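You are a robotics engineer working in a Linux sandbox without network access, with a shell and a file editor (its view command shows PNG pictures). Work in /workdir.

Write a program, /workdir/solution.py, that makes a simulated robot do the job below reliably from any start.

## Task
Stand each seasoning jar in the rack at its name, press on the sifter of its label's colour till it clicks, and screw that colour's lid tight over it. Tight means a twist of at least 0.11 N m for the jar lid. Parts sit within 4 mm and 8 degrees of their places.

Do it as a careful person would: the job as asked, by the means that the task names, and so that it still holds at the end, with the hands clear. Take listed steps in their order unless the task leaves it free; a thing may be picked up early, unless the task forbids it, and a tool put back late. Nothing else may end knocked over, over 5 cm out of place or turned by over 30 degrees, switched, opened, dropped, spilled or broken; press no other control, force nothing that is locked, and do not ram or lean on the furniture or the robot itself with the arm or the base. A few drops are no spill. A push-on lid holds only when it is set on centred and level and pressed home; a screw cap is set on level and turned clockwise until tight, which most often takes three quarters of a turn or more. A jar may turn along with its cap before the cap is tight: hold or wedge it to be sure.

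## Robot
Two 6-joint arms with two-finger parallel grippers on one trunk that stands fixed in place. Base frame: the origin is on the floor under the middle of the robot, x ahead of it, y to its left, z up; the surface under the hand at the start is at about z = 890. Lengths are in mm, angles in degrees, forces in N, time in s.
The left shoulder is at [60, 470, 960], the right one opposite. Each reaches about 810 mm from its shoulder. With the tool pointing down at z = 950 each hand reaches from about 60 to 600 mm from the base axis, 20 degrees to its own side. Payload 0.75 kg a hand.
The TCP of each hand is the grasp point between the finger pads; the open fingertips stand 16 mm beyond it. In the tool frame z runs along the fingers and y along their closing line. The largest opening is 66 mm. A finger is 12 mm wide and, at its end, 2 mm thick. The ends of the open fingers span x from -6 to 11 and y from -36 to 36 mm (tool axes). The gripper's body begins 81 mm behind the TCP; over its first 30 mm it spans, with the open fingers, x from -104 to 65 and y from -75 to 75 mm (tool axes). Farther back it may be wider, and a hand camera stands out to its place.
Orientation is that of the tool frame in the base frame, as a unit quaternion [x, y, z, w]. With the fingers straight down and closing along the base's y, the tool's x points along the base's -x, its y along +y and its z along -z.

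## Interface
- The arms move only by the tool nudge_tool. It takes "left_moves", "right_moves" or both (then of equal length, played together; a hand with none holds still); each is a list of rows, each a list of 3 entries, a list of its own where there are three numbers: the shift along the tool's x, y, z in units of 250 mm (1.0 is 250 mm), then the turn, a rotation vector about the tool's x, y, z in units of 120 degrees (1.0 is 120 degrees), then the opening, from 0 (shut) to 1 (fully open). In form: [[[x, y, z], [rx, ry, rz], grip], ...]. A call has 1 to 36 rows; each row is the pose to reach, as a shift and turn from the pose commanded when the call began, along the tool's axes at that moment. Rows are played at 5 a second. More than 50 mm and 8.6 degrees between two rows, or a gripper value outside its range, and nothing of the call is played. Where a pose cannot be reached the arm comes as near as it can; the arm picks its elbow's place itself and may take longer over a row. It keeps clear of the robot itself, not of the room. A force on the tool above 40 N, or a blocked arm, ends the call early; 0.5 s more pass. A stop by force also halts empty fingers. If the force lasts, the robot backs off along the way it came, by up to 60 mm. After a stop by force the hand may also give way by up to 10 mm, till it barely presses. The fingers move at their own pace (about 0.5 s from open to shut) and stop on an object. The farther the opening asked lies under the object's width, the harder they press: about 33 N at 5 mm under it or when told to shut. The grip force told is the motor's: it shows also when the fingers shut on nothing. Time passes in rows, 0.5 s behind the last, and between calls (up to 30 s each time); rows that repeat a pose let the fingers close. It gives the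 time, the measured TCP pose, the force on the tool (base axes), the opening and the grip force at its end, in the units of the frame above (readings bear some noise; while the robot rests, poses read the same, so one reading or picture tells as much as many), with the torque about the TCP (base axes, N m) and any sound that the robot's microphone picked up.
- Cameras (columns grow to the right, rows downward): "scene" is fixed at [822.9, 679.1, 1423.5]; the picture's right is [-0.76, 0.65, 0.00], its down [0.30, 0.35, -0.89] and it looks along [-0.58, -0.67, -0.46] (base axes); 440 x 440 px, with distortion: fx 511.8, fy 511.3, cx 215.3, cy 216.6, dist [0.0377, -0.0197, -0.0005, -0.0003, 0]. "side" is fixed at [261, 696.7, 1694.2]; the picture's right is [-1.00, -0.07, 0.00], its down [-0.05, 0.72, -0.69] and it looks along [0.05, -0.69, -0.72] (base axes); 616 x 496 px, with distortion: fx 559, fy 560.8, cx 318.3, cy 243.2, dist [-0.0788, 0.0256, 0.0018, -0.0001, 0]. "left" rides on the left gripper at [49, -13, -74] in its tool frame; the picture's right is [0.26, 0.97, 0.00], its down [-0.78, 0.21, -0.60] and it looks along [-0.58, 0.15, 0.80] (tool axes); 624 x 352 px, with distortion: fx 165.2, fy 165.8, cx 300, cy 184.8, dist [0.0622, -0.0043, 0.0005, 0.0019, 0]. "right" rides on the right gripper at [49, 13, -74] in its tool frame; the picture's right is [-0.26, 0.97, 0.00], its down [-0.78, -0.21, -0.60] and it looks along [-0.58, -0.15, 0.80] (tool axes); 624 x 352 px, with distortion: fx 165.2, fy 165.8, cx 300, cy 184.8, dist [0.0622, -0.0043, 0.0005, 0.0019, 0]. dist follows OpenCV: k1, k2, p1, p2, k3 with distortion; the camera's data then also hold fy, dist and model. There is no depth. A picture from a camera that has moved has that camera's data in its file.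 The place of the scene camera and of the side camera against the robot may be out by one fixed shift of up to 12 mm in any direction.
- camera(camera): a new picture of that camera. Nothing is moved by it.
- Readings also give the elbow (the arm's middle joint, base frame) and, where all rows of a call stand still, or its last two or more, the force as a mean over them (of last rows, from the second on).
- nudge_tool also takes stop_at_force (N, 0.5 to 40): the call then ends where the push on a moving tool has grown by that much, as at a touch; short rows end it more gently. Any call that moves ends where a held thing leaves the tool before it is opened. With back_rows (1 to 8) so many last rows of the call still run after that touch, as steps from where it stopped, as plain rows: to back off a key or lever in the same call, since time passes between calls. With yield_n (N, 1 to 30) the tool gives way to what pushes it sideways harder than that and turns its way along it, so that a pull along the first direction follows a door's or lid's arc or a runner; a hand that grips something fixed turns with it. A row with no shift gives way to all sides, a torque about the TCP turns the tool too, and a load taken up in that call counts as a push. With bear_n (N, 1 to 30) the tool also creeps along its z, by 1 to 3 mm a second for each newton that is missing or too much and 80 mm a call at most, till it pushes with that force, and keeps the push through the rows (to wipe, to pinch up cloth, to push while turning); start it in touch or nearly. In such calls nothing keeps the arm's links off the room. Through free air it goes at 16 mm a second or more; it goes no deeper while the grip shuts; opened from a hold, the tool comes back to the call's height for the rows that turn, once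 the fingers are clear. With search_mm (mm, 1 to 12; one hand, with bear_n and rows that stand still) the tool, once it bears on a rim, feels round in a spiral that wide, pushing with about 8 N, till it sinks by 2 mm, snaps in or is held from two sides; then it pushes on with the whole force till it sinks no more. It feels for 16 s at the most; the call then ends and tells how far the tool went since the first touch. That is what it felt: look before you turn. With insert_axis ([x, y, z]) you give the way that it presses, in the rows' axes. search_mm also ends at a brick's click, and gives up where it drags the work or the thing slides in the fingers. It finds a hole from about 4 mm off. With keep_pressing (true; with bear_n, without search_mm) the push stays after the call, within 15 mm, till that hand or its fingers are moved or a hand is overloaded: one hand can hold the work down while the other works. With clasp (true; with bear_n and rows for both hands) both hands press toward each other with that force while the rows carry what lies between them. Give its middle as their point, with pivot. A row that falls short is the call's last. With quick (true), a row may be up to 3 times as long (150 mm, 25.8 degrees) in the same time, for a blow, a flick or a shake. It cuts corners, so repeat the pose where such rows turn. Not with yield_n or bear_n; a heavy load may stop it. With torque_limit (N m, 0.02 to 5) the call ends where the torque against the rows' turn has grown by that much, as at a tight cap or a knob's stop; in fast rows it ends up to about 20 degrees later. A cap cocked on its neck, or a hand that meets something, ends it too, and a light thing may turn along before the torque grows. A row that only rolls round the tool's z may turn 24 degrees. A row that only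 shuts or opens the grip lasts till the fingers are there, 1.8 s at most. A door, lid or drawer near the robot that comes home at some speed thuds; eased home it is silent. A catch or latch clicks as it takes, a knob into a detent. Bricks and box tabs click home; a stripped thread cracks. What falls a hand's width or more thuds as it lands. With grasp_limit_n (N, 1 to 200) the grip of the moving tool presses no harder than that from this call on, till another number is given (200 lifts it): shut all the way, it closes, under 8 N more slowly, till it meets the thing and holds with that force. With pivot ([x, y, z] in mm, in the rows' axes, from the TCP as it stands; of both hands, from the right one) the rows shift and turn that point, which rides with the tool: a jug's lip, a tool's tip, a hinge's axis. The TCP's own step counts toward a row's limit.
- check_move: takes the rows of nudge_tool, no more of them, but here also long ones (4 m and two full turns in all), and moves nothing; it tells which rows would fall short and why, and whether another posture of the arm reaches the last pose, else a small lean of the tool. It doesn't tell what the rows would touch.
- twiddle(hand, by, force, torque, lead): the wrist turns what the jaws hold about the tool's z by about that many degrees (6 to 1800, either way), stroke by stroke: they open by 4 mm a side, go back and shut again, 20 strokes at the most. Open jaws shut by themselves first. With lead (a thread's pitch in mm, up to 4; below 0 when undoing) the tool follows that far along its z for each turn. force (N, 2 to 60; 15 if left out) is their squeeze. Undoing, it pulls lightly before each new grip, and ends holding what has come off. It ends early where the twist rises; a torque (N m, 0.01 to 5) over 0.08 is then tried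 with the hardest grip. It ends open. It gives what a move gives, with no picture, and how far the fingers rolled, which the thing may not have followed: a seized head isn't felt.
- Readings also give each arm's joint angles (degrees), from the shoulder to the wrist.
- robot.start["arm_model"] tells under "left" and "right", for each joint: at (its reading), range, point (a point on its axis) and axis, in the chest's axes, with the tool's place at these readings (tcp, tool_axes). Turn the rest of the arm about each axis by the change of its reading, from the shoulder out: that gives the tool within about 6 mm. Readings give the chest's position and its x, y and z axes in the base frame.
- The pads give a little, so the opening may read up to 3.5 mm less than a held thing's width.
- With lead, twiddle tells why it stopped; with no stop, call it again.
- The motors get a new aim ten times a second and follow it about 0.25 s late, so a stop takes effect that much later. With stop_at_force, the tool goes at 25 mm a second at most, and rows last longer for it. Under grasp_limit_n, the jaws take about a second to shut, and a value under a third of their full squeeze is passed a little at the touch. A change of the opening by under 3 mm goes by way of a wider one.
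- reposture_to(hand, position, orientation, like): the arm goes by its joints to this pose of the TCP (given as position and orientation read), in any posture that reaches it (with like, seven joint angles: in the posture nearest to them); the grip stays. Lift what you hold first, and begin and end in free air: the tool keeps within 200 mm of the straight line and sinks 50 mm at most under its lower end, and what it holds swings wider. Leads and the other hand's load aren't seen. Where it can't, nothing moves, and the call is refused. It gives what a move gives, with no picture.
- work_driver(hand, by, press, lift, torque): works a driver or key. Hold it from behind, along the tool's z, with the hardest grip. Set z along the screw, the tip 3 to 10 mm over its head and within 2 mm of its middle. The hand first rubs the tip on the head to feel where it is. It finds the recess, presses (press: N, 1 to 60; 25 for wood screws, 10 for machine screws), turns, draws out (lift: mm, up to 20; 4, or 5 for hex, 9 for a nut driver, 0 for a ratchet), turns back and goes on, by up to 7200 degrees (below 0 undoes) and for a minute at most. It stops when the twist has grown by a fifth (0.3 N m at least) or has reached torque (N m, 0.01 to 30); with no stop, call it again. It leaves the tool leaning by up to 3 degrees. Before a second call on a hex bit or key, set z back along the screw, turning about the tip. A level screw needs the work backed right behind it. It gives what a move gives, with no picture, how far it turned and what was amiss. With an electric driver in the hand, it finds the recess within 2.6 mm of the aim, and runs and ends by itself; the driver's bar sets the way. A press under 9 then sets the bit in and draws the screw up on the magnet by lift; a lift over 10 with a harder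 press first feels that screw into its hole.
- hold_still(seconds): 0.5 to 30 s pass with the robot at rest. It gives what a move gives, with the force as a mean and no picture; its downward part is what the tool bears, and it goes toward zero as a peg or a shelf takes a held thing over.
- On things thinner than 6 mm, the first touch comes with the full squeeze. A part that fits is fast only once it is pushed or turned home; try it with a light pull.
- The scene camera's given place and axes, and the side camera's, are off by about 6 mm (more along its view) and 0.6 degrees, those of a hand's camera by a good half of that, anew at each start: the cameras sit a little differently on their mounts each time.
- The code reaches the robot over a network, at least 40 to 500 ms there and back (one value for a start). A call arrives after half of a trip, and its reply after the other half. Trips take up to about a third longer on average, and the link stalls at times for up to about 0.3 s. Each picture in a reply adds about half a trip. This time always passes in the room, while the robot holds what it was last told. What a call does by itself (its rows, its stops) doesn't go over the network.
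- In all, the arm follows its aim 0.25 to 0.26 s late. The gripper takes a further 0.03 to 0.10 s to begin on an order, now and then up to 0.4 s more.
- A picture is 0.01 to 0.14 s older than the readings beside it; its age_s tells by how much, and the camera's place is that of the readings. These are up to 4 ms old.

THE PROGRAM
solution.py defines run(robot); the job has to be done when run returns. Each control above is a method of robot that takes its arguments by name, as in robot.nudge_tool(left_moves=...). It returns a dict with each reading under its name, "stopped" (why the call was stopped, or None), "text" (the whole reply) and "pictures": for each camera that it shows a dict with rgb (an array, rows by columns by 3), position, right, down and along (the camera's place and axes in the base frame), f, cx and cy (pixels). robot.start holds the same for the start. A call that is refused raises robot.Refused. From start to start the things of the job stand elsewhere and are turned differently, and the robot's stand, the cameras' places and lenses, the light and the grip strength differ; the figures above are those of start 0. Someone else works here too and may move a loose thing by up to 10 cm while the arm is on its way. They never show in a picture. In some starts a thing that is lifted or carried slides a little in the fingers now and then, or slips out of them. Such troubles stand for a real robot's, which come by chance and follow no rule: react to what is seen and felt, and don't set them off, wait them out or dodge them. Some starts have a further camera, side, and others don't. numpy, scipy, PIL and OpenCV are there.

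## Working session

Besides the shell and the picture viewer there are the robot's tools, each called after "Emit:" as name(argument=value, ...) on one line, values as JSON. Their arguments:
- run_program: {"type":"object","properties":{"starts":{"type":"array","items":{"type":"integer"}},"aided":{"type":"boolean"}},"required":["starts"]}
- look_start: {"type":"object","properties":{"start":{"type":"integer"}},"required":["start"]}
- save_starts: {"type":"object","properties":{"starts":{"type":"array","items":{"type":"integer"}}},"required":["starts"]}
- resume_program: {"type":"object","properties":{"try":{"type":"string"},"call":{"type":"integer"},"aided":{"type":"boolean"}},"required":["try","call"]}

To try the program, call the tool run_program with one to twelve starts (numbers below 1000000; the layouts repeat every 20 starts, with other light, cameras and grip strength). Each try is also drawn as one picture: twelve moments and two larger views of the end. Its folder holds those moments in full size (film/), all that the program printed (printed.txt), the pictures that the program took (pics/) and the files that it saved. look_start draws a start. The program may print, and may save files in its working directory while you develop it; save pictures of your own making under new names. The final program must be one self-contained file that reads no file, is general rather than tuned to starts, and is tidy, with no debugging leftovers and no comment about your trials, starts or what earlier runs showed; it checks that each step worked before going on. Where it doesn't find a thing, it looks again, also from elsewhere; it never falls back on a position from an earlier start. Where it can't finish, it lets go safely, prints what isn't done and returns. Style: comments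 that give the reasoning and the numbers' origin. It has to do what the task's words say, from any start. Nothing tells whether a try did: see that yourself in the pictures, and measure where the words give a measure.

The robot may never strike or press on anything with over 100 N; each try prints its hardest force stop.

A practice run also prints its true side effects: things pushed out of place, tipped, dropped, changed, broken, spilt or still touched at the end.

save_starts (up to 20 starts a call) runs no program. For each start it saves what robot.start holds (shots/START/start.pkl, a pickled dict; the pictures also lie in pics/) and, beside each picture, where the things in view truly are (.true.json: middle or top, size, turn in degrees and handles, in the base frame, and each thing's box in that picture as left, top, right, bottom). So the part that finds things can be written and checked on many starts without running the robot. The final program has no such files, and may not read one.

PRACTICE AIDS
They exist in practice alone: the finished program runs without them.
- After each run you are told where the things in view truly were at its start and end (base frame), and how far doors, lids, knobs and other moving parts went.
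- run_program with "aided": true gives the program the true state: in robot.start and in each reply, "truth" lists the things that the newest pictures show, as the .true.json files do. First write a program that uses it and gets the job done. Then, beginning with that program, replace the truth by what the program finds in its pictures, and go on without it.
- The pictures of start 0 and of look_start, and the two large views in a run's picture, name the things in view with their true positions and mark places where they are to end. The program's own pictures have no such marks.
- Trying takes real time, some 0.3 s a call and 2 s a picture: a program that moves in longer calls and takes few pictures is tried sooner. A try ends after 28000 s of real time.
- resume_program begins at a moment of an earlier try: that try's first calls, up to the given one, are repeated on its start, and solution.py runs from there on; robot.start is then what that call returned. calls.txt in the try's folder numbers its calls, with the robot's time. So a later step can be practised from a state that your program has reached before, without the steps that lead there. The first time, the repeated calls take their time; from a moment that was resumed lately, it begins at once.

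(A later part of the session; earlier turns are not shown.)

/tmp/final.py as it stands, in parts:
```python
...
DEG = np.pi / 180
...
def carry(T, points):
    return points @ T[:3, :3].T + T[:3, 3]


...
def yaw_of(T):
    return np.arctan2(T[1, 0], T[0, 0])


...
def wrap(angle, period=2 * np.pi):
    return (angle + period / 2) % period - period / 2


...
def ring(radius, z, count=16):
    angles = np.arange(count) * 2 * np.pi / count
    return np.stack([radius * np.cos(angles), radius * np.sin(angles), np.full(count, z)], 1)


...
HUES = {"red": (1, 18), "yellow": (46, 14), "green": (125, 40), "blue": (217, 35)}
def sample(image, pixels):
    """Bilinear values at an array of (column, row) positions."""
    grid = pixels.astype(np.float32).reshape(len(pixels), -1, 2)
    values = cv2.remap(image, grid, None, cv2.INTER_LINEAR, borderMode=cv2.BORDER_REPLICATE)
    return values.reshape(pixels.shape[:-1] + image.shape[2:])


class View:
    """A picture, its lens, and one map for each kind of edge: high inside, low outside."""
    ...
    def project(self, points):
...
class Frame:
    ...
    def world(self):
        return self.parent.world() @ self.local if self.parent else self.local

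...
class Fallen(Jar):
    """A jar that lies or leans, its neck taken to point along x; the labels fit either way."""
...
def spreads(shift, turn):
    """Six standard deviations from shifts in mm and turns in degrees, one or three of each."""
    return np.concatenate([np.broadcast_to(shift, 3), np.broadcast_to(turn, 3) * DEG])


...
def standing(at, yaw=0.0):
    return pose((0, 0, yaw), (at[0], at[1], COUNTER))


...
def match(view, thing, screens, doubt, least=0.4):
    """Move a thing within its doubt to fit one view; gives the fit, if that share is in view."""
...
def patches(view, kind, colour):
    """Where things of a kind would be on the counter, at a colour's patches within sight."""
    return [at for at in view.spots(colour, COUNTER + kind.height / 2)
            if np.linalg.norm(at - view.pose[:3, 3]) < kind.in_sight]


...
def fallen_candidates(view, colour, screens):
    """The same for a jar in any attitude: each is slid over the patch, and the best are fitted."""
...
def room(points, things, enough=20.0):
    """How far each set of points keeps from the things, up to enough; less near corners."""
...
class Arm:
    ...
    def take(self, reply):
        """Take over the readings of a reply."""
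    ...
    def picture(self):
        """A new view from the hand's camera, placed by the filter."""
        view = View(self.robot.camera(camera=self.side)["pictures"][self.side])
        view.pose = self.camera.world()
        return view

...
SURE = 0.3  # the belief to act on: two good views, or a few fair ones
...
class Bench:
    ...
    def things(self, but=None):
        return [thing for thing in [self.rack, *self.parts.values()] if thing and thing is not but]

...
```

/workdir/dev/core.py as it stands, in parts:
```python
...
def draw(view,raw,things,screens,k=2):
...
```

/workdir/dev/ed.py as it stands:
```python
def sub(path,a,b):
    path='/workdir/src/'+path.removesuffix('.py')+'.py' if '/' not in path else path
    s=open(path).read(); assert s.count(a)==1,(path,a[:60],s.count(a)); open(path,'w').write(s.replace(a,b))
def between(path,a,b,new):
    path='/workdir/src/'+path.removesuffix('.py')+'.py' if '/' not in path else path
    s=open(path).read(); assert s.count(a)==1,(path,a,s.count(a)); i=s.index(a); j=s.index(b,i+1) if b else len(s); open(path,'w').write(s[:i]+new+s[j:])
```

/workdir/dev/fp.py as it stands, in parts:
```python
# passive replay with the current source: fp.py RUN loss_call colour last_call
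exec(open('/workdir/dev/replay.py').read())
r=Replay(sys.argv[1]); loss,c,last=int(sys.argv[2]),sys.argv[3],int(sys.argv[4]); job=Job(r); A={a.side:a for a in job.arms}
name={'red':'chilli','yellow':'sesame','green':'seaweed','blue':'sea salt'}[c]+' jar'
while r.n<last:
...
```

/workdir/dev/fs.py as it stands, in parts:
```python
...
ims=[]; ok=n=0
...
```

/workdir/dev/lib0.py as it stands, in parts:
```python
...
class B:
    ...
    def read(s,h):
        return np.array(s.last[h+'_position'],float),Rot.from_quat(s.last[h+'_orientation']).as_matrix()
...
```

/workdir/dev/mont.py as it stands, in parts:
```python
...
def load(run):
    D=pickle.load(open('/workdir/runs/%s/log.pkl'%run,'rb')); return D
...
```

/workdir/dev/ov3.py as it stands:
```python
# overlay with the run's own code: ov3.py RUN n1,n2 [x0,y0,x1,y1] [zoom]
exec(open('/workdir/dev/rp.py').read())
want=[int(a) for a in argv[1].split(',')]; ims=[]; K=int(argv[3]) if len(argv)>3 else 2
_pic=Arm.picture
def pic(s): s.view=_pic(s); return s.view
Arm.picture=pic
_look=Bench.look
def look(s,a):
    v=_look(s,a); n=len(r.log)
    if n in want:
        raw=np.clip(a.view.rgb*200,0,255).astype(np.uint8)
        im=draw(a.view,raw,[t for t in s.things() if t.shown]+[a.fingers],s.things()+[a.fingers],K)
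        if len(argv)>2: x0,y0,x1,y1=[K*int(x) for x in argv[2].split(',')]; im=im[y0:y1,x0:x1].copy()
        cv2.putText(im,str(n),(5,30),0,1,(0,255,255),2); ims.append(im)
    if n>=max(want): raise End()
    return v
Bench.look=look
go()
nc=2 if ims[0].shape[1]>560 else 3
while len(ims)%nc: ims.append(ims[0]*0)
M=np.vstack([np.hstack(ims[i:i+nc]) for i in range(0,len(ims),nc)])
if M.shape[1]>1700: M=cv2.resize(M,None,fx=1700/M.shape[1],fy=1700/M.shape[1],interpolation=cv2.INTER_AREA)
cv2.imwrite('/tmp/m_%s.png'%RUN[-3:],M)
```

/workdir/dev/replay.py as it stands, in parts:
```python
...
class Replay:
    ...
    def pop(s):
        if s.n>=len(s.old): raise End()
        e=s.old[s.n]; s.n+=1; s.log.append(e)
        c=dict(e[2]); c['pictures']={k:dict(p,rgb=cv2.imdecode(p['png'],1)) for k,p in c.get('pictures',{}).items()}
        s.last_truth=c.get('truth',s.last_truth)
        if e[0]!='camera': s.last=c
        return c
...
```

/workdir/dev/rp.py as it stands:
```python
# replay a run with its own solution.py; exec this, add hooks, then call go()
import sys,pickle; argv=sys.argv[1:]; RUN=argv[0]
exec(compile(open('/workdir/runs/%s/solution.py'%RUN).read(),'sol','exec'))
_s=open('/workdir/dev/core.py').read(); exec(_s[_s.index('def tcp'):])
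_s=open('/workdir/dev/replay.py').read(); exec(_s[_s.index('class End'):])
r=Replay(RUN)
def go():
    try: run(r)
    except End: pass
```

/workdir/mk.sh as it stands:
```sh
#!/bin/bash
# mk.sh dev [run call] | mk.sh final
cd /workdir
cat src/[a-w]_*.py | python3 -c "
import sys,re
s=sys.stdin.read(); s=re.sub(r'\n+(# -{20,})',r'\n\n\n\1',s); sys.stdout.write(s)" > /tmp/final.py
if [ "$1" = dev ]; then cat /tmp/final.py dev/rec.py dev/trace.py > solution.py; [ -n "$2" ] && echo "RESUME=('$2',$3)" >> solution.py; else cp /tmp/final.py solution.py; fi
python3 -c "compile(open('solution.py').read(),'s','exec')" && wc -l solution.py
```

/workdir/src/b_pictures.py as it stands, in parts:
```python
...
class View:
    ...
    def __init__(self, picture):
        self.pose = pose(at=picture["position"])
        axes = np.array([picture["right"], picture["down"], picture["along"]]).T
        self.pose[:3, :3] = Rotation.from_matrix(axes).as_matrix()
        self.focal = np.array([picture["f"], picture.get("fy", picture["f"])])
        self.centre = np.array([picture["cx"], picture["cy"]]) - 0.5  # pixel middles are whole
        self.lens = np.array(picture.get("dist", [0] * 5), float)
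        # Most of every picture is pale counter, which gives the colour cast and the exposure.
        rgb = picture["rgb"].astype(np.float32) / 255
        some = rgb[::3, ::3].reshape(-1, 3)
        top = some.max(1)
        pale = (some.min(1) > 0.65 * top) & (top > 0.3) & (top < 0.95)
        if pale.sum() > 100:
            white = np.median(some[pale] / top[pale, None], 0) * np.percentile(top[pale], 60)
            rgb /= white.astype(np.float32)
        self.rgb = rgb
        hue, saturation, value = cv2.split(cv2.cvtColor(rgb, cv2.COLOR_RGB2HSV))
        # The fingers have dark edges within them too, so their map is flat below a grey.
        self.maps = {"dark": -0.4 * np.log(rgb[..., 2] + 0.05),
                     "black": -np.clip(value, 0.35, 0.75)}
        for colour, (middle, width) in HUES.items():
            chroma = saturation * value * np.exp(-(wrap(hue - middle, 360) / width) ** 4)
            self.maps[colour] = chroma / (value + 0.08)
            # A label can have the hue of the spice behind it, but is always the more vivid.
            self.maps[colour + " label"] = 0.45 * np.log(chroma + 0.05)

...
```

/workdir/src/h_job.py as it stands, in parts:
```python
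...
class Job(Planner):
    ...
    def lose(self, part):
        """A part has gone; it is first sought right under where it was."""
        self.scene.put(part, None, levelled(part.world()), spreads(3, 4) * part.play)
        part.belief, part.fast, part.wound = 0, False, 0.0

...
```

View /tmp/m_157.png

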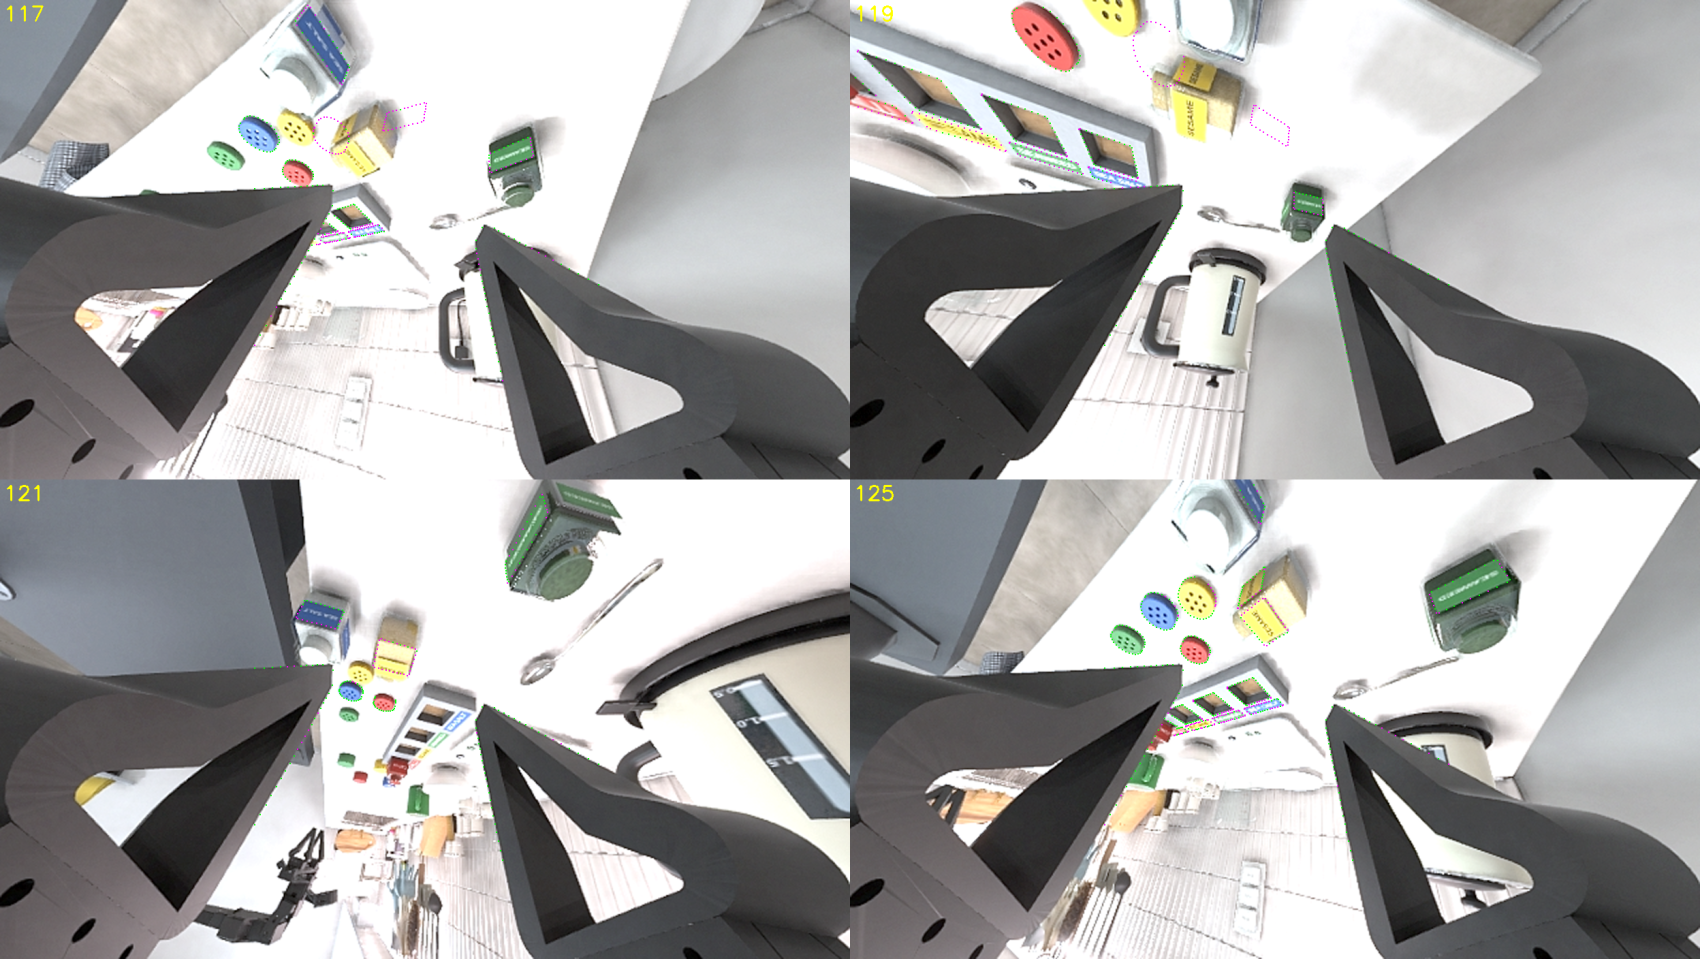

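```bash
cd /workdir; export OMP_NUM_THREADS=1 OPENBLAS_NUM_THREADS=1; cat dev/replay.py; cat dev/fv.py; ./mk.sh dev; timeout 550 python3 dev/fp.py 021_start157 114 yellow 145
```

```text
exec(open('/workdir/dev/core.py').read())
class End(Exception): pass
class Replay:
    class Refused(Exception): pass
    def __init__(s,run):
        D=pickle.load(open('/workdir/runs/%s/log.pkl'%run,'rb')); s.start=D['start']; s.old=D['log']; s.n=0; s.last_truth=s.start.get('truth'); s.log=[]; s.arms={}; s.last=None; s.slips=0
        _i=Arm.__init__
        def init(a,*x): _i(a,*x); s.arms[a.side]=a
        Arm.__init__=init
    def pop(s):
        if s.n>=len(s.old): raise End()
        e=s.old[s.n]; s.n+=1; s.log.append(e)
        c=dict(e[2]); c['pictures']={k:dict(p,rgb=cv2.imdecode(p['png'],1)) for k,p in c.get('pictures',{}).items()}
        s.last_truth=c.get('truth',s.last_truth)
        if e[0]!='camera': s.last=c
        return c
    def __getattr__(s,name):
        def call(**kw):
            if s.n>=len(s.old): raise End()
            while name=='camera' and s.old[s.n][0]!=name:
                k=s.old[s.n][1]; s.slips+=1; s.arms['left' if 'left_moves' in k else 'right'].take(s.pop())
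                if s.n>=len(s.old): raise End()
            if s.old[s.n][0]!=name:
                s.slips+=1
                if s.slips>400: print('lost'); raise End()
                return dict(s.last,heard=None)
            if name=='camera' and s.old[s.n][1]['camera']!=kw['camera']: print('diverged',s.n); raise End()
            return s.pop()
        return call
LAY=pickle.load(open('/workdir/dev/lay.pkl','rb'))
# collects the views after a topple, with the filter's things, for offline search
exec(open('/workdir/dev/rp.py').read())
out=[]
_d=Bench.discover
def disc(s,a,v):
    if s.ground:
        for t in r.last_truth:
            if t['name'].endswith(' jar') and t.get('tilt',0)>10 and t['centre'][2]>800 and not a.load and np.linalg.norm(v.pose[:3,3]-t['centre'])<330:
                c=NAMES[t['name'][:4]]; k=s.parts.get((Jar,c))
                if sum(o['colour']==c for o in out)<12:
                    sure=[(type(x).__name__,x.colour,x.world(),getattr(x,'places',None)) for x in s.things() if (x.belief>=SURE or x.parent) and x is not k]
                    out.append(dict(n=len(r.log),colour=c,truth=t,pose=v.pose.copy(),sure=sure,tool=a.tool.world(),gap=a.fingers.gap,side=a.side))
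    _d(s,a,v)
    if len(r.log)>int(argv[1]): raise End()
Bench.discover=disc
go(); pickle.dump(out,open('/tmp/fv_%s.pkl'%RUN,'wb')); print(RUN,len(out))
1758 solution.py
117 yellow jar bel 0.00 seen -0.00/0.6 [-54.  85.  17.] tilt 0/90
119 yellow jar bel 0.00 seen -0.00/1.0 [-54.  85.  17.] tilt 0/90
121 fallen yellow jar bel 0.15 seen 0.65/1.0 [-5. 25. -1.] tilt 88/90
123 fallen yellow jar bel 0.03 seen 0.38/1.0 [-0.  9.  0.] tilt 68/90
125 fallen yellow jar bel 0.00 seen 0.45/1.0 [-8. 10.  8.] tilt 61/90
127 fallen yellow jar bel 0.00 seen -0.01/0.8 [-8. 10.  8.] tilt 61/90
129 fallen yellow jar bel 0.18 seen 0.22/1.0 [-5. 25. -1.] tilt 82/90
131 fallen yellow jar bel 0.18 seen 0.00/0.0 [-5. 25. -0.] tilt 82/90
133 fallen yellow jar bel 0.15 seen 0.48/1.0 [-6. 26. -2.] tilt 89/90
135 fallen yellow jar bel 0.00 seen -0.05/0.7 [-6. 26. -2.] tilt 89/90
137 fallen yellow jar bel 0.16 seen 0.66/1.0 [-4. 23. -5.] tilt 86/90
139 fallen yellow jar bel 0.16 seen 0.00/0.0 [-4. 23. -5.] tilt 86/90
141 fallen yellow jar bel 0.20 seen 0.54/1.0 [-3. 23. -5.] tilt 86/90
143 fallen yellow jar bel 0.00 seen 0.01/0.7 [-3. 23. -5.] tilt 86/90
145 fallen yellow jar bel 0.20 seen 0.54/1.0 [-6. 17. 28.] tilt 24/90
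```

```bash
cd /workdir; export OMP_NUM_THREADS=1 OPENBLAS_NUM_THREADS=1; cat dev/fs.py; cat > dev/f5.py <<'E'
exec(open('/workdir/dev/replay.py').read())
r=Replay(sys.argv[1]); loss,c,want=int(sys.argv[2]),sys.argv[3],[int(x) for x in sys.argv[4].split(',')]; job=Job(r); A={a.side:a for a in job.arms}
name={'red':'chilli','yellow':'sesame','green':'seaweed','blue':'sea salt'}[c]+' jar'; ims=[]
while r.n<max(want):
    n,kw,_=r.old[r.n]
    if r.n==34: job.ground=[t.world()[:2,3] for t in job.things() if t.belief>=SURE]
    if r.n==loss: job.lose(job.parts[Jar,c])
    if n!='camera':
        a=A['left' if 'left_moves' in kw else 'right']; a.take(r.pop()); a.opening=kw[a.side+'_moves'][-1][2]*66; continue
    if 34<r.n and r.n+1 not in want: r.pop(); continue
    a=A[kw['camera']]; v=job.look(a)
    if r.n in want:
        t=[t for t in r.last_truth if t['name']==name][0]; print(r.n,t)
        sure=[x for x in job.things() if (x.belief>=SURE or x.parent) and x is not job.parts[Jar,c]]+[a.fingers]
        print(' patches',[p.round() for p in patches(v,Jar,c)], 'room',[room(p[None],[x for x in sure if x.colour==c],40).round() for p in patches(v,Jar,c)])
        fits=[]
        for yaw in range(0,360,20):
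            f=Fallen(c,standing(t['centre'],yaw*DEG)); fits.append((match(v,f,sure,spreads(4,6)),f))
        fits.sort(key=lambda x:-x[0]); f=fits[0][1]
        print(' true',[(round(s,2),(carry(f.world(),f.core)[0]-t['centre']).round().tolist(),round(yaw_of(f.world())/DEG)) for s,f in fits[:3]])
        F=sorted(fallen_candidates(v,c,sure),key=lambda x:-x[0])
        print(' found',[(round(s,2),(carry(f.world(),f.core)[0]-t['centre']).round().tolist(),round(yaw_of(f.world())/DEG)) for s,f in F[:3]])
        px=v.project(np.array([t['centre']],float))[0].astype(int); K=5
        raw=np.clip(v.rgb*200,0,255).astype(np.uint8); x0,y0=np.clip(px-45,0,(530,260))
        mp=np.clip((v.maps[c+' label']+1.4)*200,0,255).astype(np.uint8)[...,None].repeat(3,2)
        ims.append(np.vstack([draw(v,im,[g],sure,K)[K*y0:K*(y0+90),K*x0:K*(x0+90)] for im,g in ((raw,f),(mp,F[0][1] if F else f))]))
cv2.imwrite('/tmp/f5.png',np.hstack(ims))
E
timeout 550 python3 dev/f5.py 021_start157 114 yellow 117,119,125,127
```

```text
exec(open('/workdir/dev/core.py').read())
ims=[]; ok=n=0
for f in sorted(glob.glob('/tmp/fv_*.pkl'))[int(sys.argv[1])::2]:
    run=f[8:-4]; D=pickle.load(open('/workdir/runs/%s/log.pkl'%run,'rb'))
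    for o in pickle.load(open(f,'rb')):
        p=D['log'][o['n']-1][2]['pictures'][o['side']]; p=dict(p,rgb=cv2.imdecode(p['png'],1)); v=View(p); v.pose=o['pose']
        S=[Rack(pl,T) if k=='Rack' else globals()[k](c,T) for k,c,T,pl in o['sure']]
        F=Fingers(Frame(None,o['tool'])); F.open_to(o['gap']); S.append(F)
        t=o['truth']; u=v.project(np.array([t['centre']]))[0]
        if not v.shows(u,10): continue
        t0=time.process_time(); fits=sorted(fallen_candidates(v,o['colour'],S),key=lambda f:-f[0]); dt=time.process_time()-t0
        def say(f):
            W=f[1].world(); e=carry(W,Fallen.core[0])-t['centre']
            return '%.2f e%s tilt%.0f'%(f[0],e.round().astype(int),np.arccos(abs(W[2,0]))/DEG)
        good=bool(fits) and fits[0][0]>.6; n+=1
        right=good and np.linalg.norm(carry(fits[0][1].world(),Fallen.core[0])-t['centre'])<16 and abs(np.arccos(abs(fits[0][1].world()[2,0]))/DEG-min(t['tilt'],180-t['tilt']))<12
        ok+=right
        print(run[-3:],o['n'],o['colour'][0],'t',t['tilt'],'d%d'%np.linalg.norm(v.pose[:3,3]-t['centre']),'%.1fs'%dt,'OK ' if right else 'WRONG' if good else '-- ',' | '.join(say(f) for f in fits[:2]))
print(ok,n)
117 {'name': 'sesame jar', 'centre': [348.0, 170.0, 912.0], 'size': [44.0, 44.0, 78.0], 'yaw': 4.0, 'tilt': 90, 'foot_top_z': [890.0, 934.0]}
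 patches [array([298., 142., 929.]), array([328., 208., 929.]), array([329., 176., 929.]), array([295., 131., 929.]), array([332., 188., 929.])] room [np.int64(40), np.int64(40), np.int64(40), np.int64(40), np.int64(40)]
 true [(np.float64(0.56), [-6.0, 7.0, -1.0], 94), (np.float64(0.53), [1.0, -9.0, -4.0], -89), (np.float64(0.52), [-1.0, 5.0, -4.0], -84)]
 found [(np.float64(0.55), [-1.0, 31.0, 7.0], 110), (np.float64(0.54), [-1.0, 31.0, 9.0], -70), (np.float64(0.53), [1.0, 28.0, 4.0], 107)]
119 {'name': 'sesame jar', 'centre': [348.0, 170.0, 912.0], 'size': [44.0, 44.0, 78.0], 'yaw': 4.0, 'tilt': 90, 'foot_top_z': [890.0, 934.0]}
 patches [array([299., 120., 929.]), array([297., 127., 929.]), array([299., 135., 929.]), array([306., 117., 929.]), array([304., 124., 929.]), array([318., 175., 929.]), array([338., 145., 929.]), array([347., 169., 929.]), array([325., 175., 929.])] room [np.int64(40), np.int64(40), np.int64(40), np.int64(40), np.int64(40), np.int64(40), np.int64(40), np.int64(40), np.int64(40)]
 true [(np.float64(0.36), [-7.0, -9.0, -4.0], 164), (np.float64(0.33), [-9.0, -9.0, -2.0], -10), (np.float64(0.29), [-2.0, -1.0, -2.0], -85)]
 found [(np.float64(0.57), [-14.0, 30.0, -4.0], 101), (np.float64(0.56), [-15.0, 23.0, -5.0], -82), (np.float64(0.55), [-9.0, 26.0, -5.0], -81)]
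125 {'name': 'sesame jar', 'centre': [348.0, 170.0, 912.0], 'size': [44.0, 44.0, 78.0], 'yaw': 4.0, 'tilt': 90, 'foot_top_z': [890.0, 934.0]}
 patches [array([329., 174., 929.]), array([329., 204., 929.]), array([301., 134., 929.]), array([350., 206., 929.]), array([335., 184., 929.])] room [np.int64(40), np.int64(40), np.int64(40), np.int64(40), np.int64(40)]
 true [(np.float64(0.58), [-6.0, 4.0, 7.0], -85), (np.float64(0.5), [-4.0, 1.0, 1.0], 95), (np.float64(0.47), [-5.0, 5.0, 2.0], -83)]
 found [(np.float64(0.55), [-8.0, 9.0, 11.0], 78), (np.float64(0.5), [-0.0, 29.0, 5.0], 104), (np.float64(0.5), [-2.0, 17.0, 10.0], -95)]
127 {'name': 'sesame jar', 'centre': [348.0, 170.0, 912.0], 'size': [44.0, 44.0, 78.0], 'yaw': 4.0, 'tilt': 90, 'foot_top_z': [890.0, 934.0]}
 patches [array([285., 121., 929.]), array([292., 109., 929.]), array([291., 116., 929.]), array([299., 107., 929.]), array([298., 114., 929.]), array([296., 121., 929.]), array([303., 119., 929.]), array([320., 172., 929.]), array([331., 143., 929.]), array([344., 147., 929.]), array([305., 112., 929.])] room [np.int64(40), np.int64(40), np.int64(40), np.int64(40), np.int64(40), np.int64(40), np.int64(40), np.int64(40), np.int64(40), np.int64(40), np.int64(40)]
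 true [(np.float64(0.38), [-6.0, -10.0, -7.0], 176), (np.float64(0.35), [-10.0, -12.0, -4.0], -8), (np.float64(0.35), [-8.0, -9.0, -3.0], -5)]
 found [(np.float64(0.53), [-16.0, 4.0, 18.0], 19), (np.float64(0.5), [-37.0, -32.0, 19.0], -168), (np.float64(0.5), [-26.0, 8.0, 29.0], 16)]
```

View /tmp/f5.png

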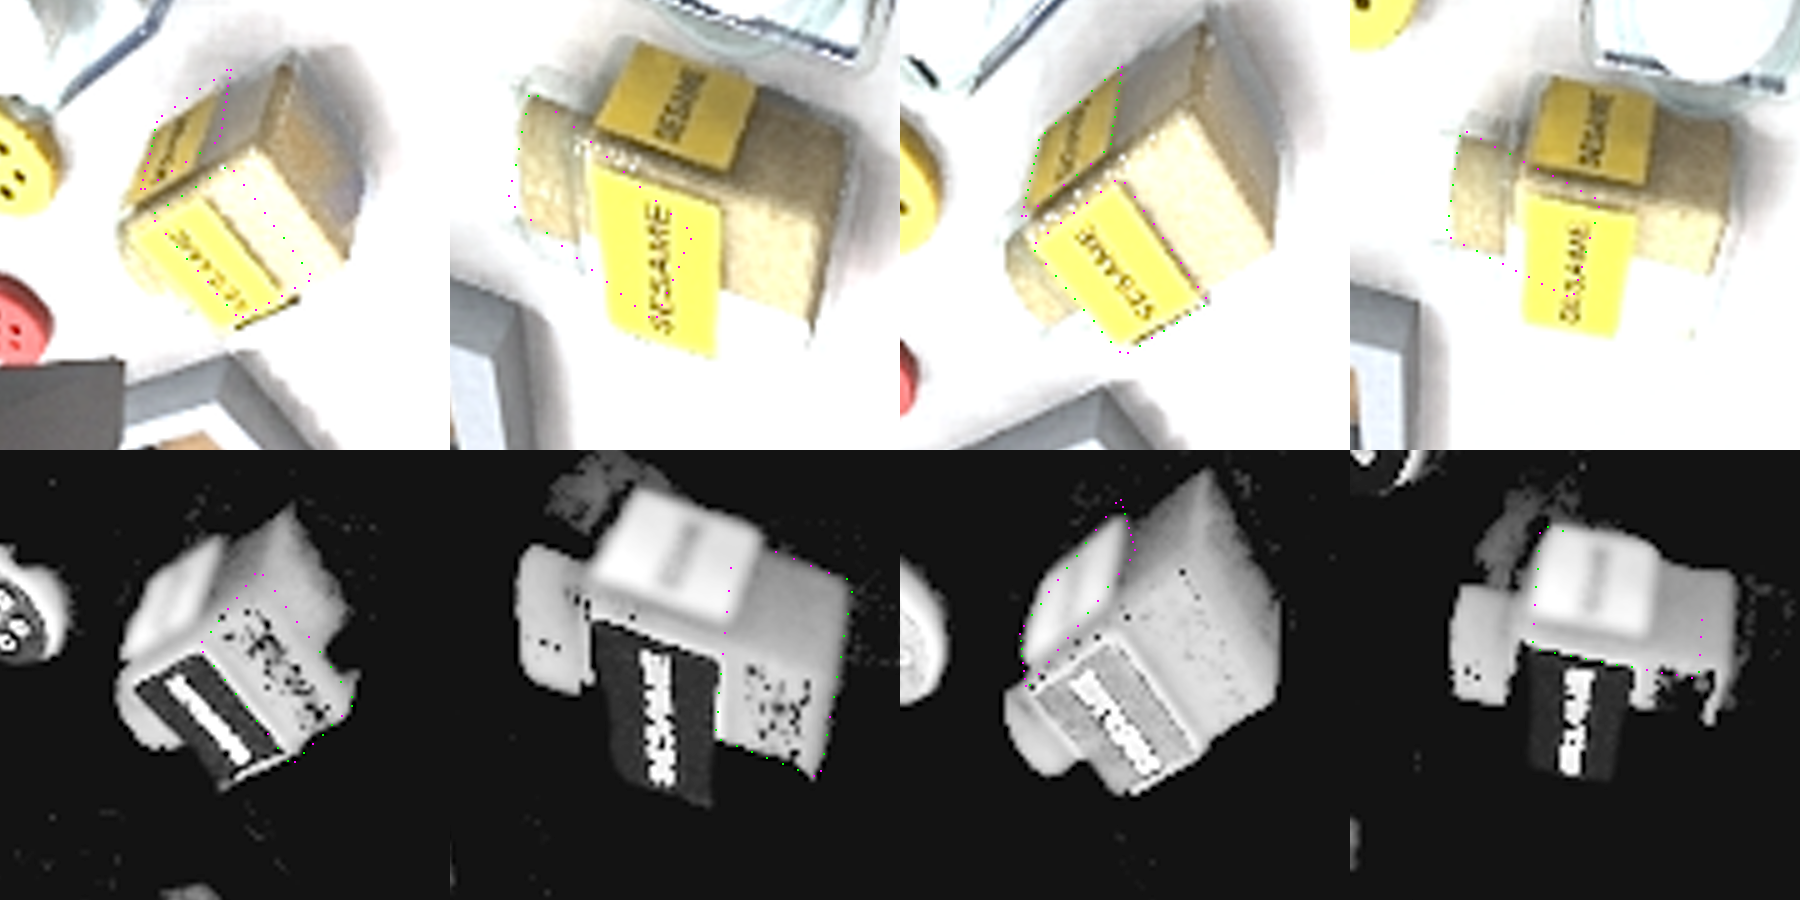

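```bash
cd /workdir; export OMP_NUM_THREADS=1 OPENBLAS_NUM_THREADS=1; cat dev/core.py | head -40; cat > dev/hue.py <<'E'
# hue of the tops of the caps in the survey pictures of a run
exec(open('/workdir/dev/replay.py').read())
for run in sys.argv[1:]:
    r=Replay(run); job=Job(r); A={a.side:a for a in job.arms}; H={c:[] for c in HUES}
    while r.n<34:
        n,kw,_=r.old[r.n]
        if n!='camera':
            a=A['left' if 'left_moves' in kw else 'right']; a.take(r.pop()); a.opening=kw[a.side+'_moves'][-1][2]*66; continue
        v=job.look(A[kw['camera']])
        for t in job.things():
            if isinstance(t,Cap) and t.shown>.9 and t.seen>.4:
                px=v.project(carry(t.world(),ring(t.radius-3.5,t.height)))
                c=np.median(sample(v.rgb,px[None])[0],0); H[t.colour].append((*cv2.cvtColor(c[None,None],cv2.COLOR_RGB2HSV)[0,0],t.seen))
    print(run,' | '.join('%s h%3.0f..%3.0f s%.2f seen%.2f'%(c[0],*np.percentile(wrap(np.array(h)[:,0]-HUES[c][0],360)+HUES[c][0],(0,100)),min(x[1] for x in h),min(x[3] for x in h)) for c,h in H.items() if h),flush=True)
E
(timeout 550 python3 dev/hue.py $(cd runs; ls -d 017_* 018_*) > /tmp/h1.txt &) ; timeout 550 python3 dev/hue.py $(cd runs; ls -d 019_* 021_*) > /tmp/h2.txt; sleep 20; cat /tmp/h1.txt /tmp/h2.txt
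```

```text
import glob,pickle,time,sys
for f in sorted(glob.glob('/workdir/src/[a-w]_*.py')): exec(compile(open(f).read(),f,'exec'))
np.set_printoptions(precision=2,suppress=True,linewidth=200)
NAMES={'chil':'red','sesa':'yellow','seaw':'green','sea ':'blue'}
def world(truth):
    T=[]; n={'jar lid':0,'jar sifter':0}
    for t in truth:
        if t['name']=='seasoning rack': T.append(Rack(list(HUES),standing(t['centre'],t['yaw']*DEG)))
        elif t['name'] in n:
            T.append((Lid if 'lid' in t['name'] else Sifter)(list(HUES)[n[t['name']]],standing(t['centre']))); n[t['name']]+=1
        elif t['name'].endswith(' jar'): T.append(Jar(NAMES[t['name'][:4]],standing(t['centre'],t['yaw']*DEG)))
    return T
def tcp(r,h):
    T=pose(at=r[h+'_position']); T[:3,:3]=Rotation.from_quat(r[h+'_orientation']).as_matrix(); return T
def draw(view,raw,things,screens,k=2):
    im=cv2.resize(np.ascontiguousarray(raw[...,::-1]),None,fx=k,fy=k,interpolation=cv2.INTER_CUBIC); im=(255*(im/255.)**.8).astype(np.uint8)
    for t in things:
        s=Sight(view,t,screens)
        if not s.share: continue
        d,ok=s.offsets(np.zeros(6))
        for uv,o,e in zip(view.project(s.points),ok,d):
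            x,y=np.round((uv+.5)*k-.5).astype(int); im[y:y+2,x:x+2]=(0,255,0) if o and abs(e)<1 else (255,0,255)
    return im
017_start127 r h -1..  3 s0.58 seen0.82 | y h 46.. 49 s0.58 seen0.81 | g h127..135 s0.42 seen0.73 | b h221..223 s0.56 seen0.80
017_start128 r h  0..  4 s0.53 seen0.68 | y h 47.. 48 s0.48 seen0.80 | g h122..131 s0.26 seen0.69 | b h221..224 s0.52 seen0.75
017_start131 r h  0..  2 s0.56 seen0.76 | y h 47.. 48 s0.58 seen0.77 | g h125..134 s0.34 seen0.75 | b h220..225 s0.52 seen0.76
017_start136 r h  1..  3 s0.60 seen0.82 | y h 45.. 49 s0.58 seen0.80 | g h127..135 s0.39 seen0.71 | b h220..224 s0.55 seen0.80
017_start137 r h  0..  5 s0.57 seen0.68 | y h 46.. 48 s0.59 seen0.81 | g h128..132 s0.39 seen0.71 | b h220..223 s0.58 seen0.83
017_start138 r h -4..  3 s0.48 seen0.80 | y h 46.. 49 s0.55 seen0.81 | g h128..132 s0.41 seen0.80 | b h220..223 s0.57 seen0.80
017_start139 r h -0..  3 s0.49 seen0.83 | y h 46.. 48 s0.55 seen0.75 | g h125..131 s0.35 seen0.73 | b h221..223 s0.57 seen0.79
017_start140 r h  1..  3 s0.57 seen0.80 | y h 46.. 48 s0.58 seen0.79 | g h125..133 s0.36 seen0.71 | b h220..223 s0.56 seen0.80
017_start141 r h -2..  3 s0.53 seen0.79 | y h 48.. 48 s0.59 seen0.81 | g h124..138 s0.36 seen0.70 | b h219..224 s0.50 seen0.78
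017_start142 r h  1..  5 s0.59 seen0.60 | y h 48.. 48 s0.60 seen0.82 | g h128..134 s0.39 seen0.74 | b h222..222 s0.62 seen0.83
017_start143 r h  0..  3 s0.56 seen0.80 | y h 47.. 48 s0.58 seen0.79 | g h123..129 s0.33 seen0.78 | b h220..222 s0.56 seen0.82
017_start144 r h  1..  2 s0.60 seen0.83 | y h 45.. 47 s0.57 seen0.83 | g h127..130 s0.38 seen0.70 | b h219..223 s0.57 seen0.80
018_start128 r h  1..  5 s0.57 seen0.68 | y h 47.. 48 s0.49 seen0.80 | g h121..132 s0.27 seen0.68 | b h221..224 s0.51 seen0.77
018_start129 r h -1..  3 s0.53 seen0.79 | y h 46.. 49 s0.60 seen0.81 | g h124..131 s0.37 seen0.76 | b h220..223 s0.57 seen0.80
019_start145 r h -2..  2 s0.54 seen0.83 | y h 47.. 49 s0.59 seen0.74 | g h118..132 s0.25 seen0.63 | b h221..224 s0.50 seen0.78
019_start146 r h -1..  3 s0.54 seen0.83 | y h 47.. 49 s0.61 seen0.81 | g h123..137 s0.35 seen0.70 | b h220..224 s0.55 seen0.79
019_start147 r h  0..  3 s0.49 seen0.63 | y h 46.. 48 s0.60 seen0.79 | g h123..133 s0.37 seen0.71 | b h220..223 s0.55 seen0.78
019_start148 r h  1..  3 s0.54 seen0.63 | y h 47.. 49 s0.46 seen0.79 | g h125..132 s0.33 seen0.73 | b h220..225 s0.51 seen0.77
019_start149 r h -1..  3 s0.49 seen0.80 | y h 46.. 49 s0.58 seen0.81 | g h127..132 s0.37 seen0.70 | b h220..224 s0.57 seen0.80
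019_start150 r h -0..  3 s0.53 seen0.81 | y h 47.. 49 s0.60 seen0.79 | g h122..129 s0.35 seen0.73 | b h220..224 s0.54 seen0.81
021_start148 r h  0..  3 s0.49 seen0.69 | y h 46.. 49 s0.48 seen0.79 | g h125..132 s0.32 seen0.73 | b h220..223 s0.51 seen0.77
021_start151 r h  1..  4 s0.54 seen0.71 | y h 47.. 48 s0.55 seen0.77 | g h122..130 s0.29 seen0.73 | b h219..225 s0.50 seen0.73
021_start152 r h  0..  2 s0.60 seen0.77 | y h 47.. 48 s0.56 seen0.74 | g h119..136 s0.32 seen0.74 | b h221..225 s0.51 seen0.77
021_start153 r h  0..  2 s0.57 seen0.83 | y h 47.. 49 s0.50 seen0.79 | g h126..134 s0.42 seen0.73 | b h220..224 s0.50 seen0.81
021_start154 r h  1..  3 s0.59 seen0.83 | y h 47.. 50 s0.59 seen0.80 | g h126..133 s0.41 seen0.71 | b h220..222 s0.55 seen0.81
021_start156 r h  1..  3 s0.61 seen0.82 | y h 46.. 48 s0.58 seen0.80 | g h126..131 s0.42 seen0.68 | b h220..224 s0.57 seen0.77
021_start157 r h  0..  3 s0.53 seen0.81 | y h 47.. 49 s0.60 seen0.80 | g h126..134 s0.40 seen0.74 | b h220..223 s0.55 seen0.82
021_start158 r h -3..  4 s0.48 seen0.62 | y h 46.. 49 s0.54 seen0.81 | g h126..133 s0.39 seen0.76 | b h220..223 s0.55 seen0.80
```

```bash
cd /workdir; export OMP_NUM_THREADS=1 OPENBLAS_NUM_THREADS=1; python3 - <<'E'
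exec(open('dev/core.py').read())
D=pickle.load(open('runs/021_start157/log.pkl','rb'))
for n in (117,119,125,127):
    p=D['log'][n-1][2]['pictures']['left']; p=dict(p,rgb=cv2.imdecode(p['png'],1)); v=View(p)
    raw=p['rgb']; m=(raw[...,0]>250)&(raw[...,1]>250)&(raw[...,2]<150)
    h=cv2.cvtColor(v.rgb,cv2.COLOR_RGB2HSV)[m]; print(n,m.sum(),np.percentile(h[:,0],(5,50,95)),np.median(v.rgb[m],0),np.median(raw[m],0), 'clipped share',(raw.max(2)>250).mean())
E
```

```text
117 390 [64.84 65.67 67.44] [1.55 1.63 0.69] [255. 253. 100.] clipped share 0.22798295454545456
119 1022 [65.25 65.99 67.58] [1.33 1.41 0.56] [255. 254.  95.] clipped share 0.16398510343822845Traceback (most recent call last):
  File "<stdin>", line 6, in <module>
    return _quantile_unchecked(
        a, q, axis, out, overwrite_input, method, keepdims, weights)
    return _ureduce(a,
                    func=_quantile_ureduce_func,
    ...<5 lines>...
                    overwrite_input=overwrite_input,
                    method=method)
    r = func(a, **kwargs)
    result = _quantile(arr,
                       quantiles=q,
    ...<2 lines>...
                       out=out,
                       weights=wgt)
    slices_having_nans = np.isnan(arr[-1, ...])
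                                  ~~~^^^^^^^^^
IndexError: index -1 is out of bounds for axis 0 with size 0
```

```bash
cd /workdir; export OMP_NUM_THREADS=1 OPENBLAS_NUM_THREADS=1; python3 - <<'E'
exec(open('dev/ed.py').read())
sub('b_pictures','''        # The fingers have dark edges within''','''        # Where glare clips the red channel, yellow drifts toward green.
        hue[(picture["rgb"][..., 0] > 245) & (np.abs(hue - 60) < 14)] = HUES["yellow"][0]
        # The fingers have dark edges within''')
E
timeout 550 python3 dev/fp.py 021_start157 114 yellow 145; for s in 152 153 158; do echo == $s; cat runs/021_start$s/printed.txt; done
```

```text
117 fallen yellow jar bel 0.24 seen 0.76/1.0 [-0. -5. -8.] tilt 90/90
119 fallen yellow jar bel 0.50 seen 0.79/0.9 [-2.  1. -3.] tilt 90/90
   grip inf left [-60.  67.  29.  40. 140.  41.] 0.0s
   grip 4.5 left [-43.   9. 106.  -6.  57.  45.] 0.0s
== 152
51 rack jar blue - the blue jar left the fingers
77 rack jar blue - the left hand does not get to the fallen blue jar
97 rack jar blue - the fallen blue jar is not where it was thought to be
112 rack jar blue - the fallen blue jar is not where it was thought to be
127 rack jar green - the green jar left the fingers
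140 rack jar green - no hand can take the fallen green jar
144 rack jar green - no hand can take the fallen green jar
148 rack jar green - no hand can take the fallen green jar
162 rack jar yellow - the yellow jar left the fingers
skip red
218 rack jar blue - the fallen blue jar is not where it was thought to be
238 rack jar blue - the fallen blue jar is not where it was thought to be
255 rack jar blue - the fallen blue jar is not where it was thought to be
270 rack jar blue - the fallen blue jar is not where it was thought to be
330 rack jar green - the left arm was stopped: stopped in row 4 (left hand): the force on the tool passed its limit at 40 N (the readings are from after the stop); the commanded pose is now the measured one
357 rack jar green - the left arm was stopped: stopped in row 3 (left hand): the force on the tool passed its limit at 44 N (the readings are from after the stop); the commanded pose is now the measured one
389 rack jar green - the left arm was stopped: stopped in row 4 (left hand): the force on the tool passed its limit at 40 N (the readings are from after the stop); the commanded pose is now the measured one
417 rack jar green - the left arm was stopped: stopped in row 5 (left hand): the force on the tool passed its limit at 41 N (the readings are from after the stop); the commanded pose is now the measured one
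Not done: the blue jar is not in the rack; any later step on it is left out.
Not done: the green jar is not in the rack; any later step on it is left out.
cpu 125
wall {'nudge_tool': array([ 288.  ,  991.41, 2928.  ]), 'camera': array([142.  , 240.95,   0.  ])}
== 153
50 rack jar blue - the blue jar left the fingers
77 rack jar blue - the fallen blue jar left the fingers
89 rack jar blue - the blue jar has been moved
95 rack jar blue - the fingers missed the blue jar
112 rack jar green - the green jar left the fingers
131 rack jar green - the fingers missed the fallen green jar
239 rack jar yellow - the yellow jar left the fingers
skip red
283 rack jar blue - the fingers missed the blue jar
296 rack jar blue - the fingers missed the blue jar
314 rack jar blue - the fingers missed the blue jar
330 rack jar blue - the fingers missed the blue jar
Not done: the blue jar is not in the rack; any later step on it is left out.
cpu 97
wall {'nudge_tool': array([ 224.  ,  603.14, 1842.  ]), 'camera': array([109.  , 153.35,   0.  ])}
== 158
48 rack jar blue - the blue jar left the fingers
123 rack jar green - the green jar left the fingers
138 rack jar green - no hand can take the fallen green jar
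142 rack jar green - no hand can take the fallen green jar
146 rack jar green - no hand can take the fallen green jar
160 rack jar yellow - the yellow jar left the fingers
skip red
206 rack jar green - no hand can take the fallen green jar
210 rack jar green - no hand can take the fallen green jar
214 rack jar green - no hand can take the fallen green jar
218 rack jar green - no hand can take the fallen green jar
Not done: the green jar is not in the rack; any later step on it is left out.
cpu 28
wall {'nudge_tool': array([ 146.  ,  340.46, 1378.  ]), 'camera': array([ 73.  , 102.77,   0.  ])}
```

```bash
cd /workdir; export OMP_NUM_THREADS=1 OPENBLAS_NUM_THREADS=1; awk '$1>=50 && $1<=96' runs/021_start153/trace.txt | cut -c1-190; awk '$1>=272 && $1<=297' runs/021_start153/trace.txt | cut -c1-190; timeout 500 python3 dev/ov3.py 021_start153 74,80,92,94
```

```text
50 !!TROUBLE rack_jar the blue jar left the fingers
50 -- lose blue jar
51 ===== rack_jar blue time 88.9
51 -- look_at  
53 look l sR9/5 gS7/10 bJ0/10 yS7/4 bS7/10 rS8/10 rJ8/10
53 -- look_at  
55 look l sR9/8 bF6/5 yJ8/10 yS5/10 bS8/7 rS7/4 rJ5/10
55 -- look_at  
57 look l sR9/10 bF8/8 yS7/5 bS7/8 rS7/10
59 look l sR9/10 gL7/8 gS6/4 yS5/1 bS6/2 rS7/6 rJ5/10
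59 -- look_at  
61 look l sR9/6 bF8/10 yS8/9 bS7/6 rS7/10
61 -- look_at  
63 look l sR8/7 gS6/7 bF7/10 yS6/4 bS8/10 rS8/10
63 -- stand_up fallen blue jar
63 -- pick left fallen blue jar 
65 look l sR9/3 gJ6/4 bF7/10 yJ8/10 yS7/4 bS7/4
65    at (268.4 176.3 889.5 y-18.9 t2.0) e-t [-3.1 -1.1 -0.5] z912.0 y-48.0 t90 pinch [29.  -0.8 68.1]
65 settle 0.7 stretch 520
67 look l bF8/10 yS7/3 bS5/2
67    at (266.8 177.5 889.0 y-18.7 t2.9) e-t [-4.  -0.5 -1. ] z912.0 y-48.0 t90 pinch [32.4 -0.7 21.6]
73 settle 1.0 stretch 506
74 shut 43.4 32.8
76 look l sR9/1 bF8/10 yJ7/5 yS0/2 | (266.3 179.8 904.1 y-17.7 t3.3) e-t [-3.5 -0.6 -1. ] z927.0 y125.0 t89
76 -- set_down left 
77 * None stopped in row 10 (left hand): the held thing left the tool; the commanded pose is now the measured one gap 0.0
77 !!TROUBLE rack_jar the fallen blue jar left the fingers
77 -- lose fallen blue jar
78 ===== rack_jar blue time 145.9
78 -- look_at  
80 look l sR8/8 gJ8/10 bJ8/10 yJ7/6 yS6/4 bS0/8 rJ5/9
80 -- look_at  
82 look l sR8/7 gS5/3 bJ8/10 yJ8/10 yS6/5 bS8/10 rS8/10 rJ5/10
82 -- look_at  
84 look l sR8/9 bJ8/10 yS7/9 bS6/5 rJ6/10
86 look l sR9/10 gJ8/10 gS5/2 rS6/4 rJ6/10
86 plan left lean 35 turn 90 spot None
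86 -- pick left blue jar 
88 look l sR8/8 gS4/2 bJ0/10 yS4/7 bS1/3 rS6/5 rJ8/10
89 look l sR8/8 gS3/2 bJ9/10 yS4/10 rS6/5 rJ8/10
89    at (283.2 160.3 890.0 y76.6 t0.0) e-t [-2.8 -1.7  0. ] z929.0 y-13.0 t180 pinch [ 32.9  37.2 117.8]
89 !!TROUBLE rack_jar the blue jar has been moved
89 ===== rack_jar blue time 170.7
89 plan left lean 35 turn -180 spot None
89 -- pick left blue jar 
91 look l sR9/8 gS6/10 bJ8/10 yS3/5 rS6/6
91    at (283.2 160.3 890.0 y76.6 t0.0) e-t [-2.8 -1.7  0. ] z929.0 y-13.0 t180 pinch [ 21.3   9.4 115.6]
92 settle 0.2 stretch 360
94 look l sR8/7 gS5/6 bJ9/10 yS1/5
94    at (283.2 160.3 890.0 y76.8 t0.0) e-t [-2.8 -1.7  0. ] z929.0 y-13.0 t180 pinch [-1.  -0.1 69.1]
94 settle 0.9 stretch 334
95 shut 43.6 32.8
95 !!TROUBLE rack_jar the fingers missed the blue jar
274 look l sR9/5 gJ8/10 gL7/10 gS6/4 yJ8/10
274    placed [-36.3   7.5  10. ] (419.8 83.4 900.0 y-95.2 t0.1) e-t [-4.2 -0.6 -0. ] z939.0 y85.0 t0
274 ===== rack_jar blue time 536.8
274 plan left lean 35 turn 90 spot None
274 -- pick left blue jar 
276 look l sR8/6 gJ7/9 gS5/4 bJ9/10 yJ8/10 yS4/10 rS7/7 rJ8/10
276    at (283.1 160.9 890.0 y4.8 t0.0) e-t [-4.9 -2.1  0. ] z929.0 y4.0 t180 pinch [-15.   17.7 116. ]
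277 settle 0.6 stretch 345
279 look l sR7/4 gJ8/8 gS3/2 bJ8/10 yJ8/9 yS3/10 rS6/4 rJ8/8
279    at (282.8 158.8 890.0 y6.5 t0.0) e-t [-4.2 -2.2  0. ] z929.0 y7.0 t178 pinch [ 0.6 -2.9 78.8]
282 settle 1.0 stretch 315
283 shut 43.9 31.6
283 !!TROUBLE rack_jar the fingers missed the blue jar
285 ===== rack_jar blue time 552.7
285 -- look_at  
287 look l sR8/7 bJ1/10 yJ7/10 yS7/10 rS7/7 rJ6/10
287 -- look_at  
289 look l sR8/4 gS7/10 bJ8/10 yJ6/6 yS7/5 bS7/6 rS8/10 rJ4/4
289 plan left lean 35 turn 90 spot None
289 -- pick left blue jar 
291 look l sR9/7 gJ8/8 bJ8/10 yJ5/3 yS6/4 bS8/8 rS7/5 rJ4/6
291    at (282.1 164.7 890.0 y38.2 t0.0) e-t [-3.9 -1.3  0. ] z929.0 y37.0 t180 pinch [-21.   13.7 112.8]
292 settle 0.6 stretch 402
294 look l sR9/4 gJ7/3 bJ9/10 yS6/4 bS8/8 rS7/3 rJ6/4
294    at (283.6 164.2 890.0 y35.7 t0.0) e-t [-3.4 -0.8  0. ] z929.0 y35.0 t180 pinch [ 1.3 -0.7 72.1]
295 settle 0.8 stretch 381
296 shut 43.9 32.9
296 !!TROUBLE rack_jar the fingers missed the blue jar
50 rack jar blue - the blue jar left the fingers
77 rack jar blue - the fallen blue jar left the fingers
89 rack jar blue - the blue jar has been moved
cpu 25
```

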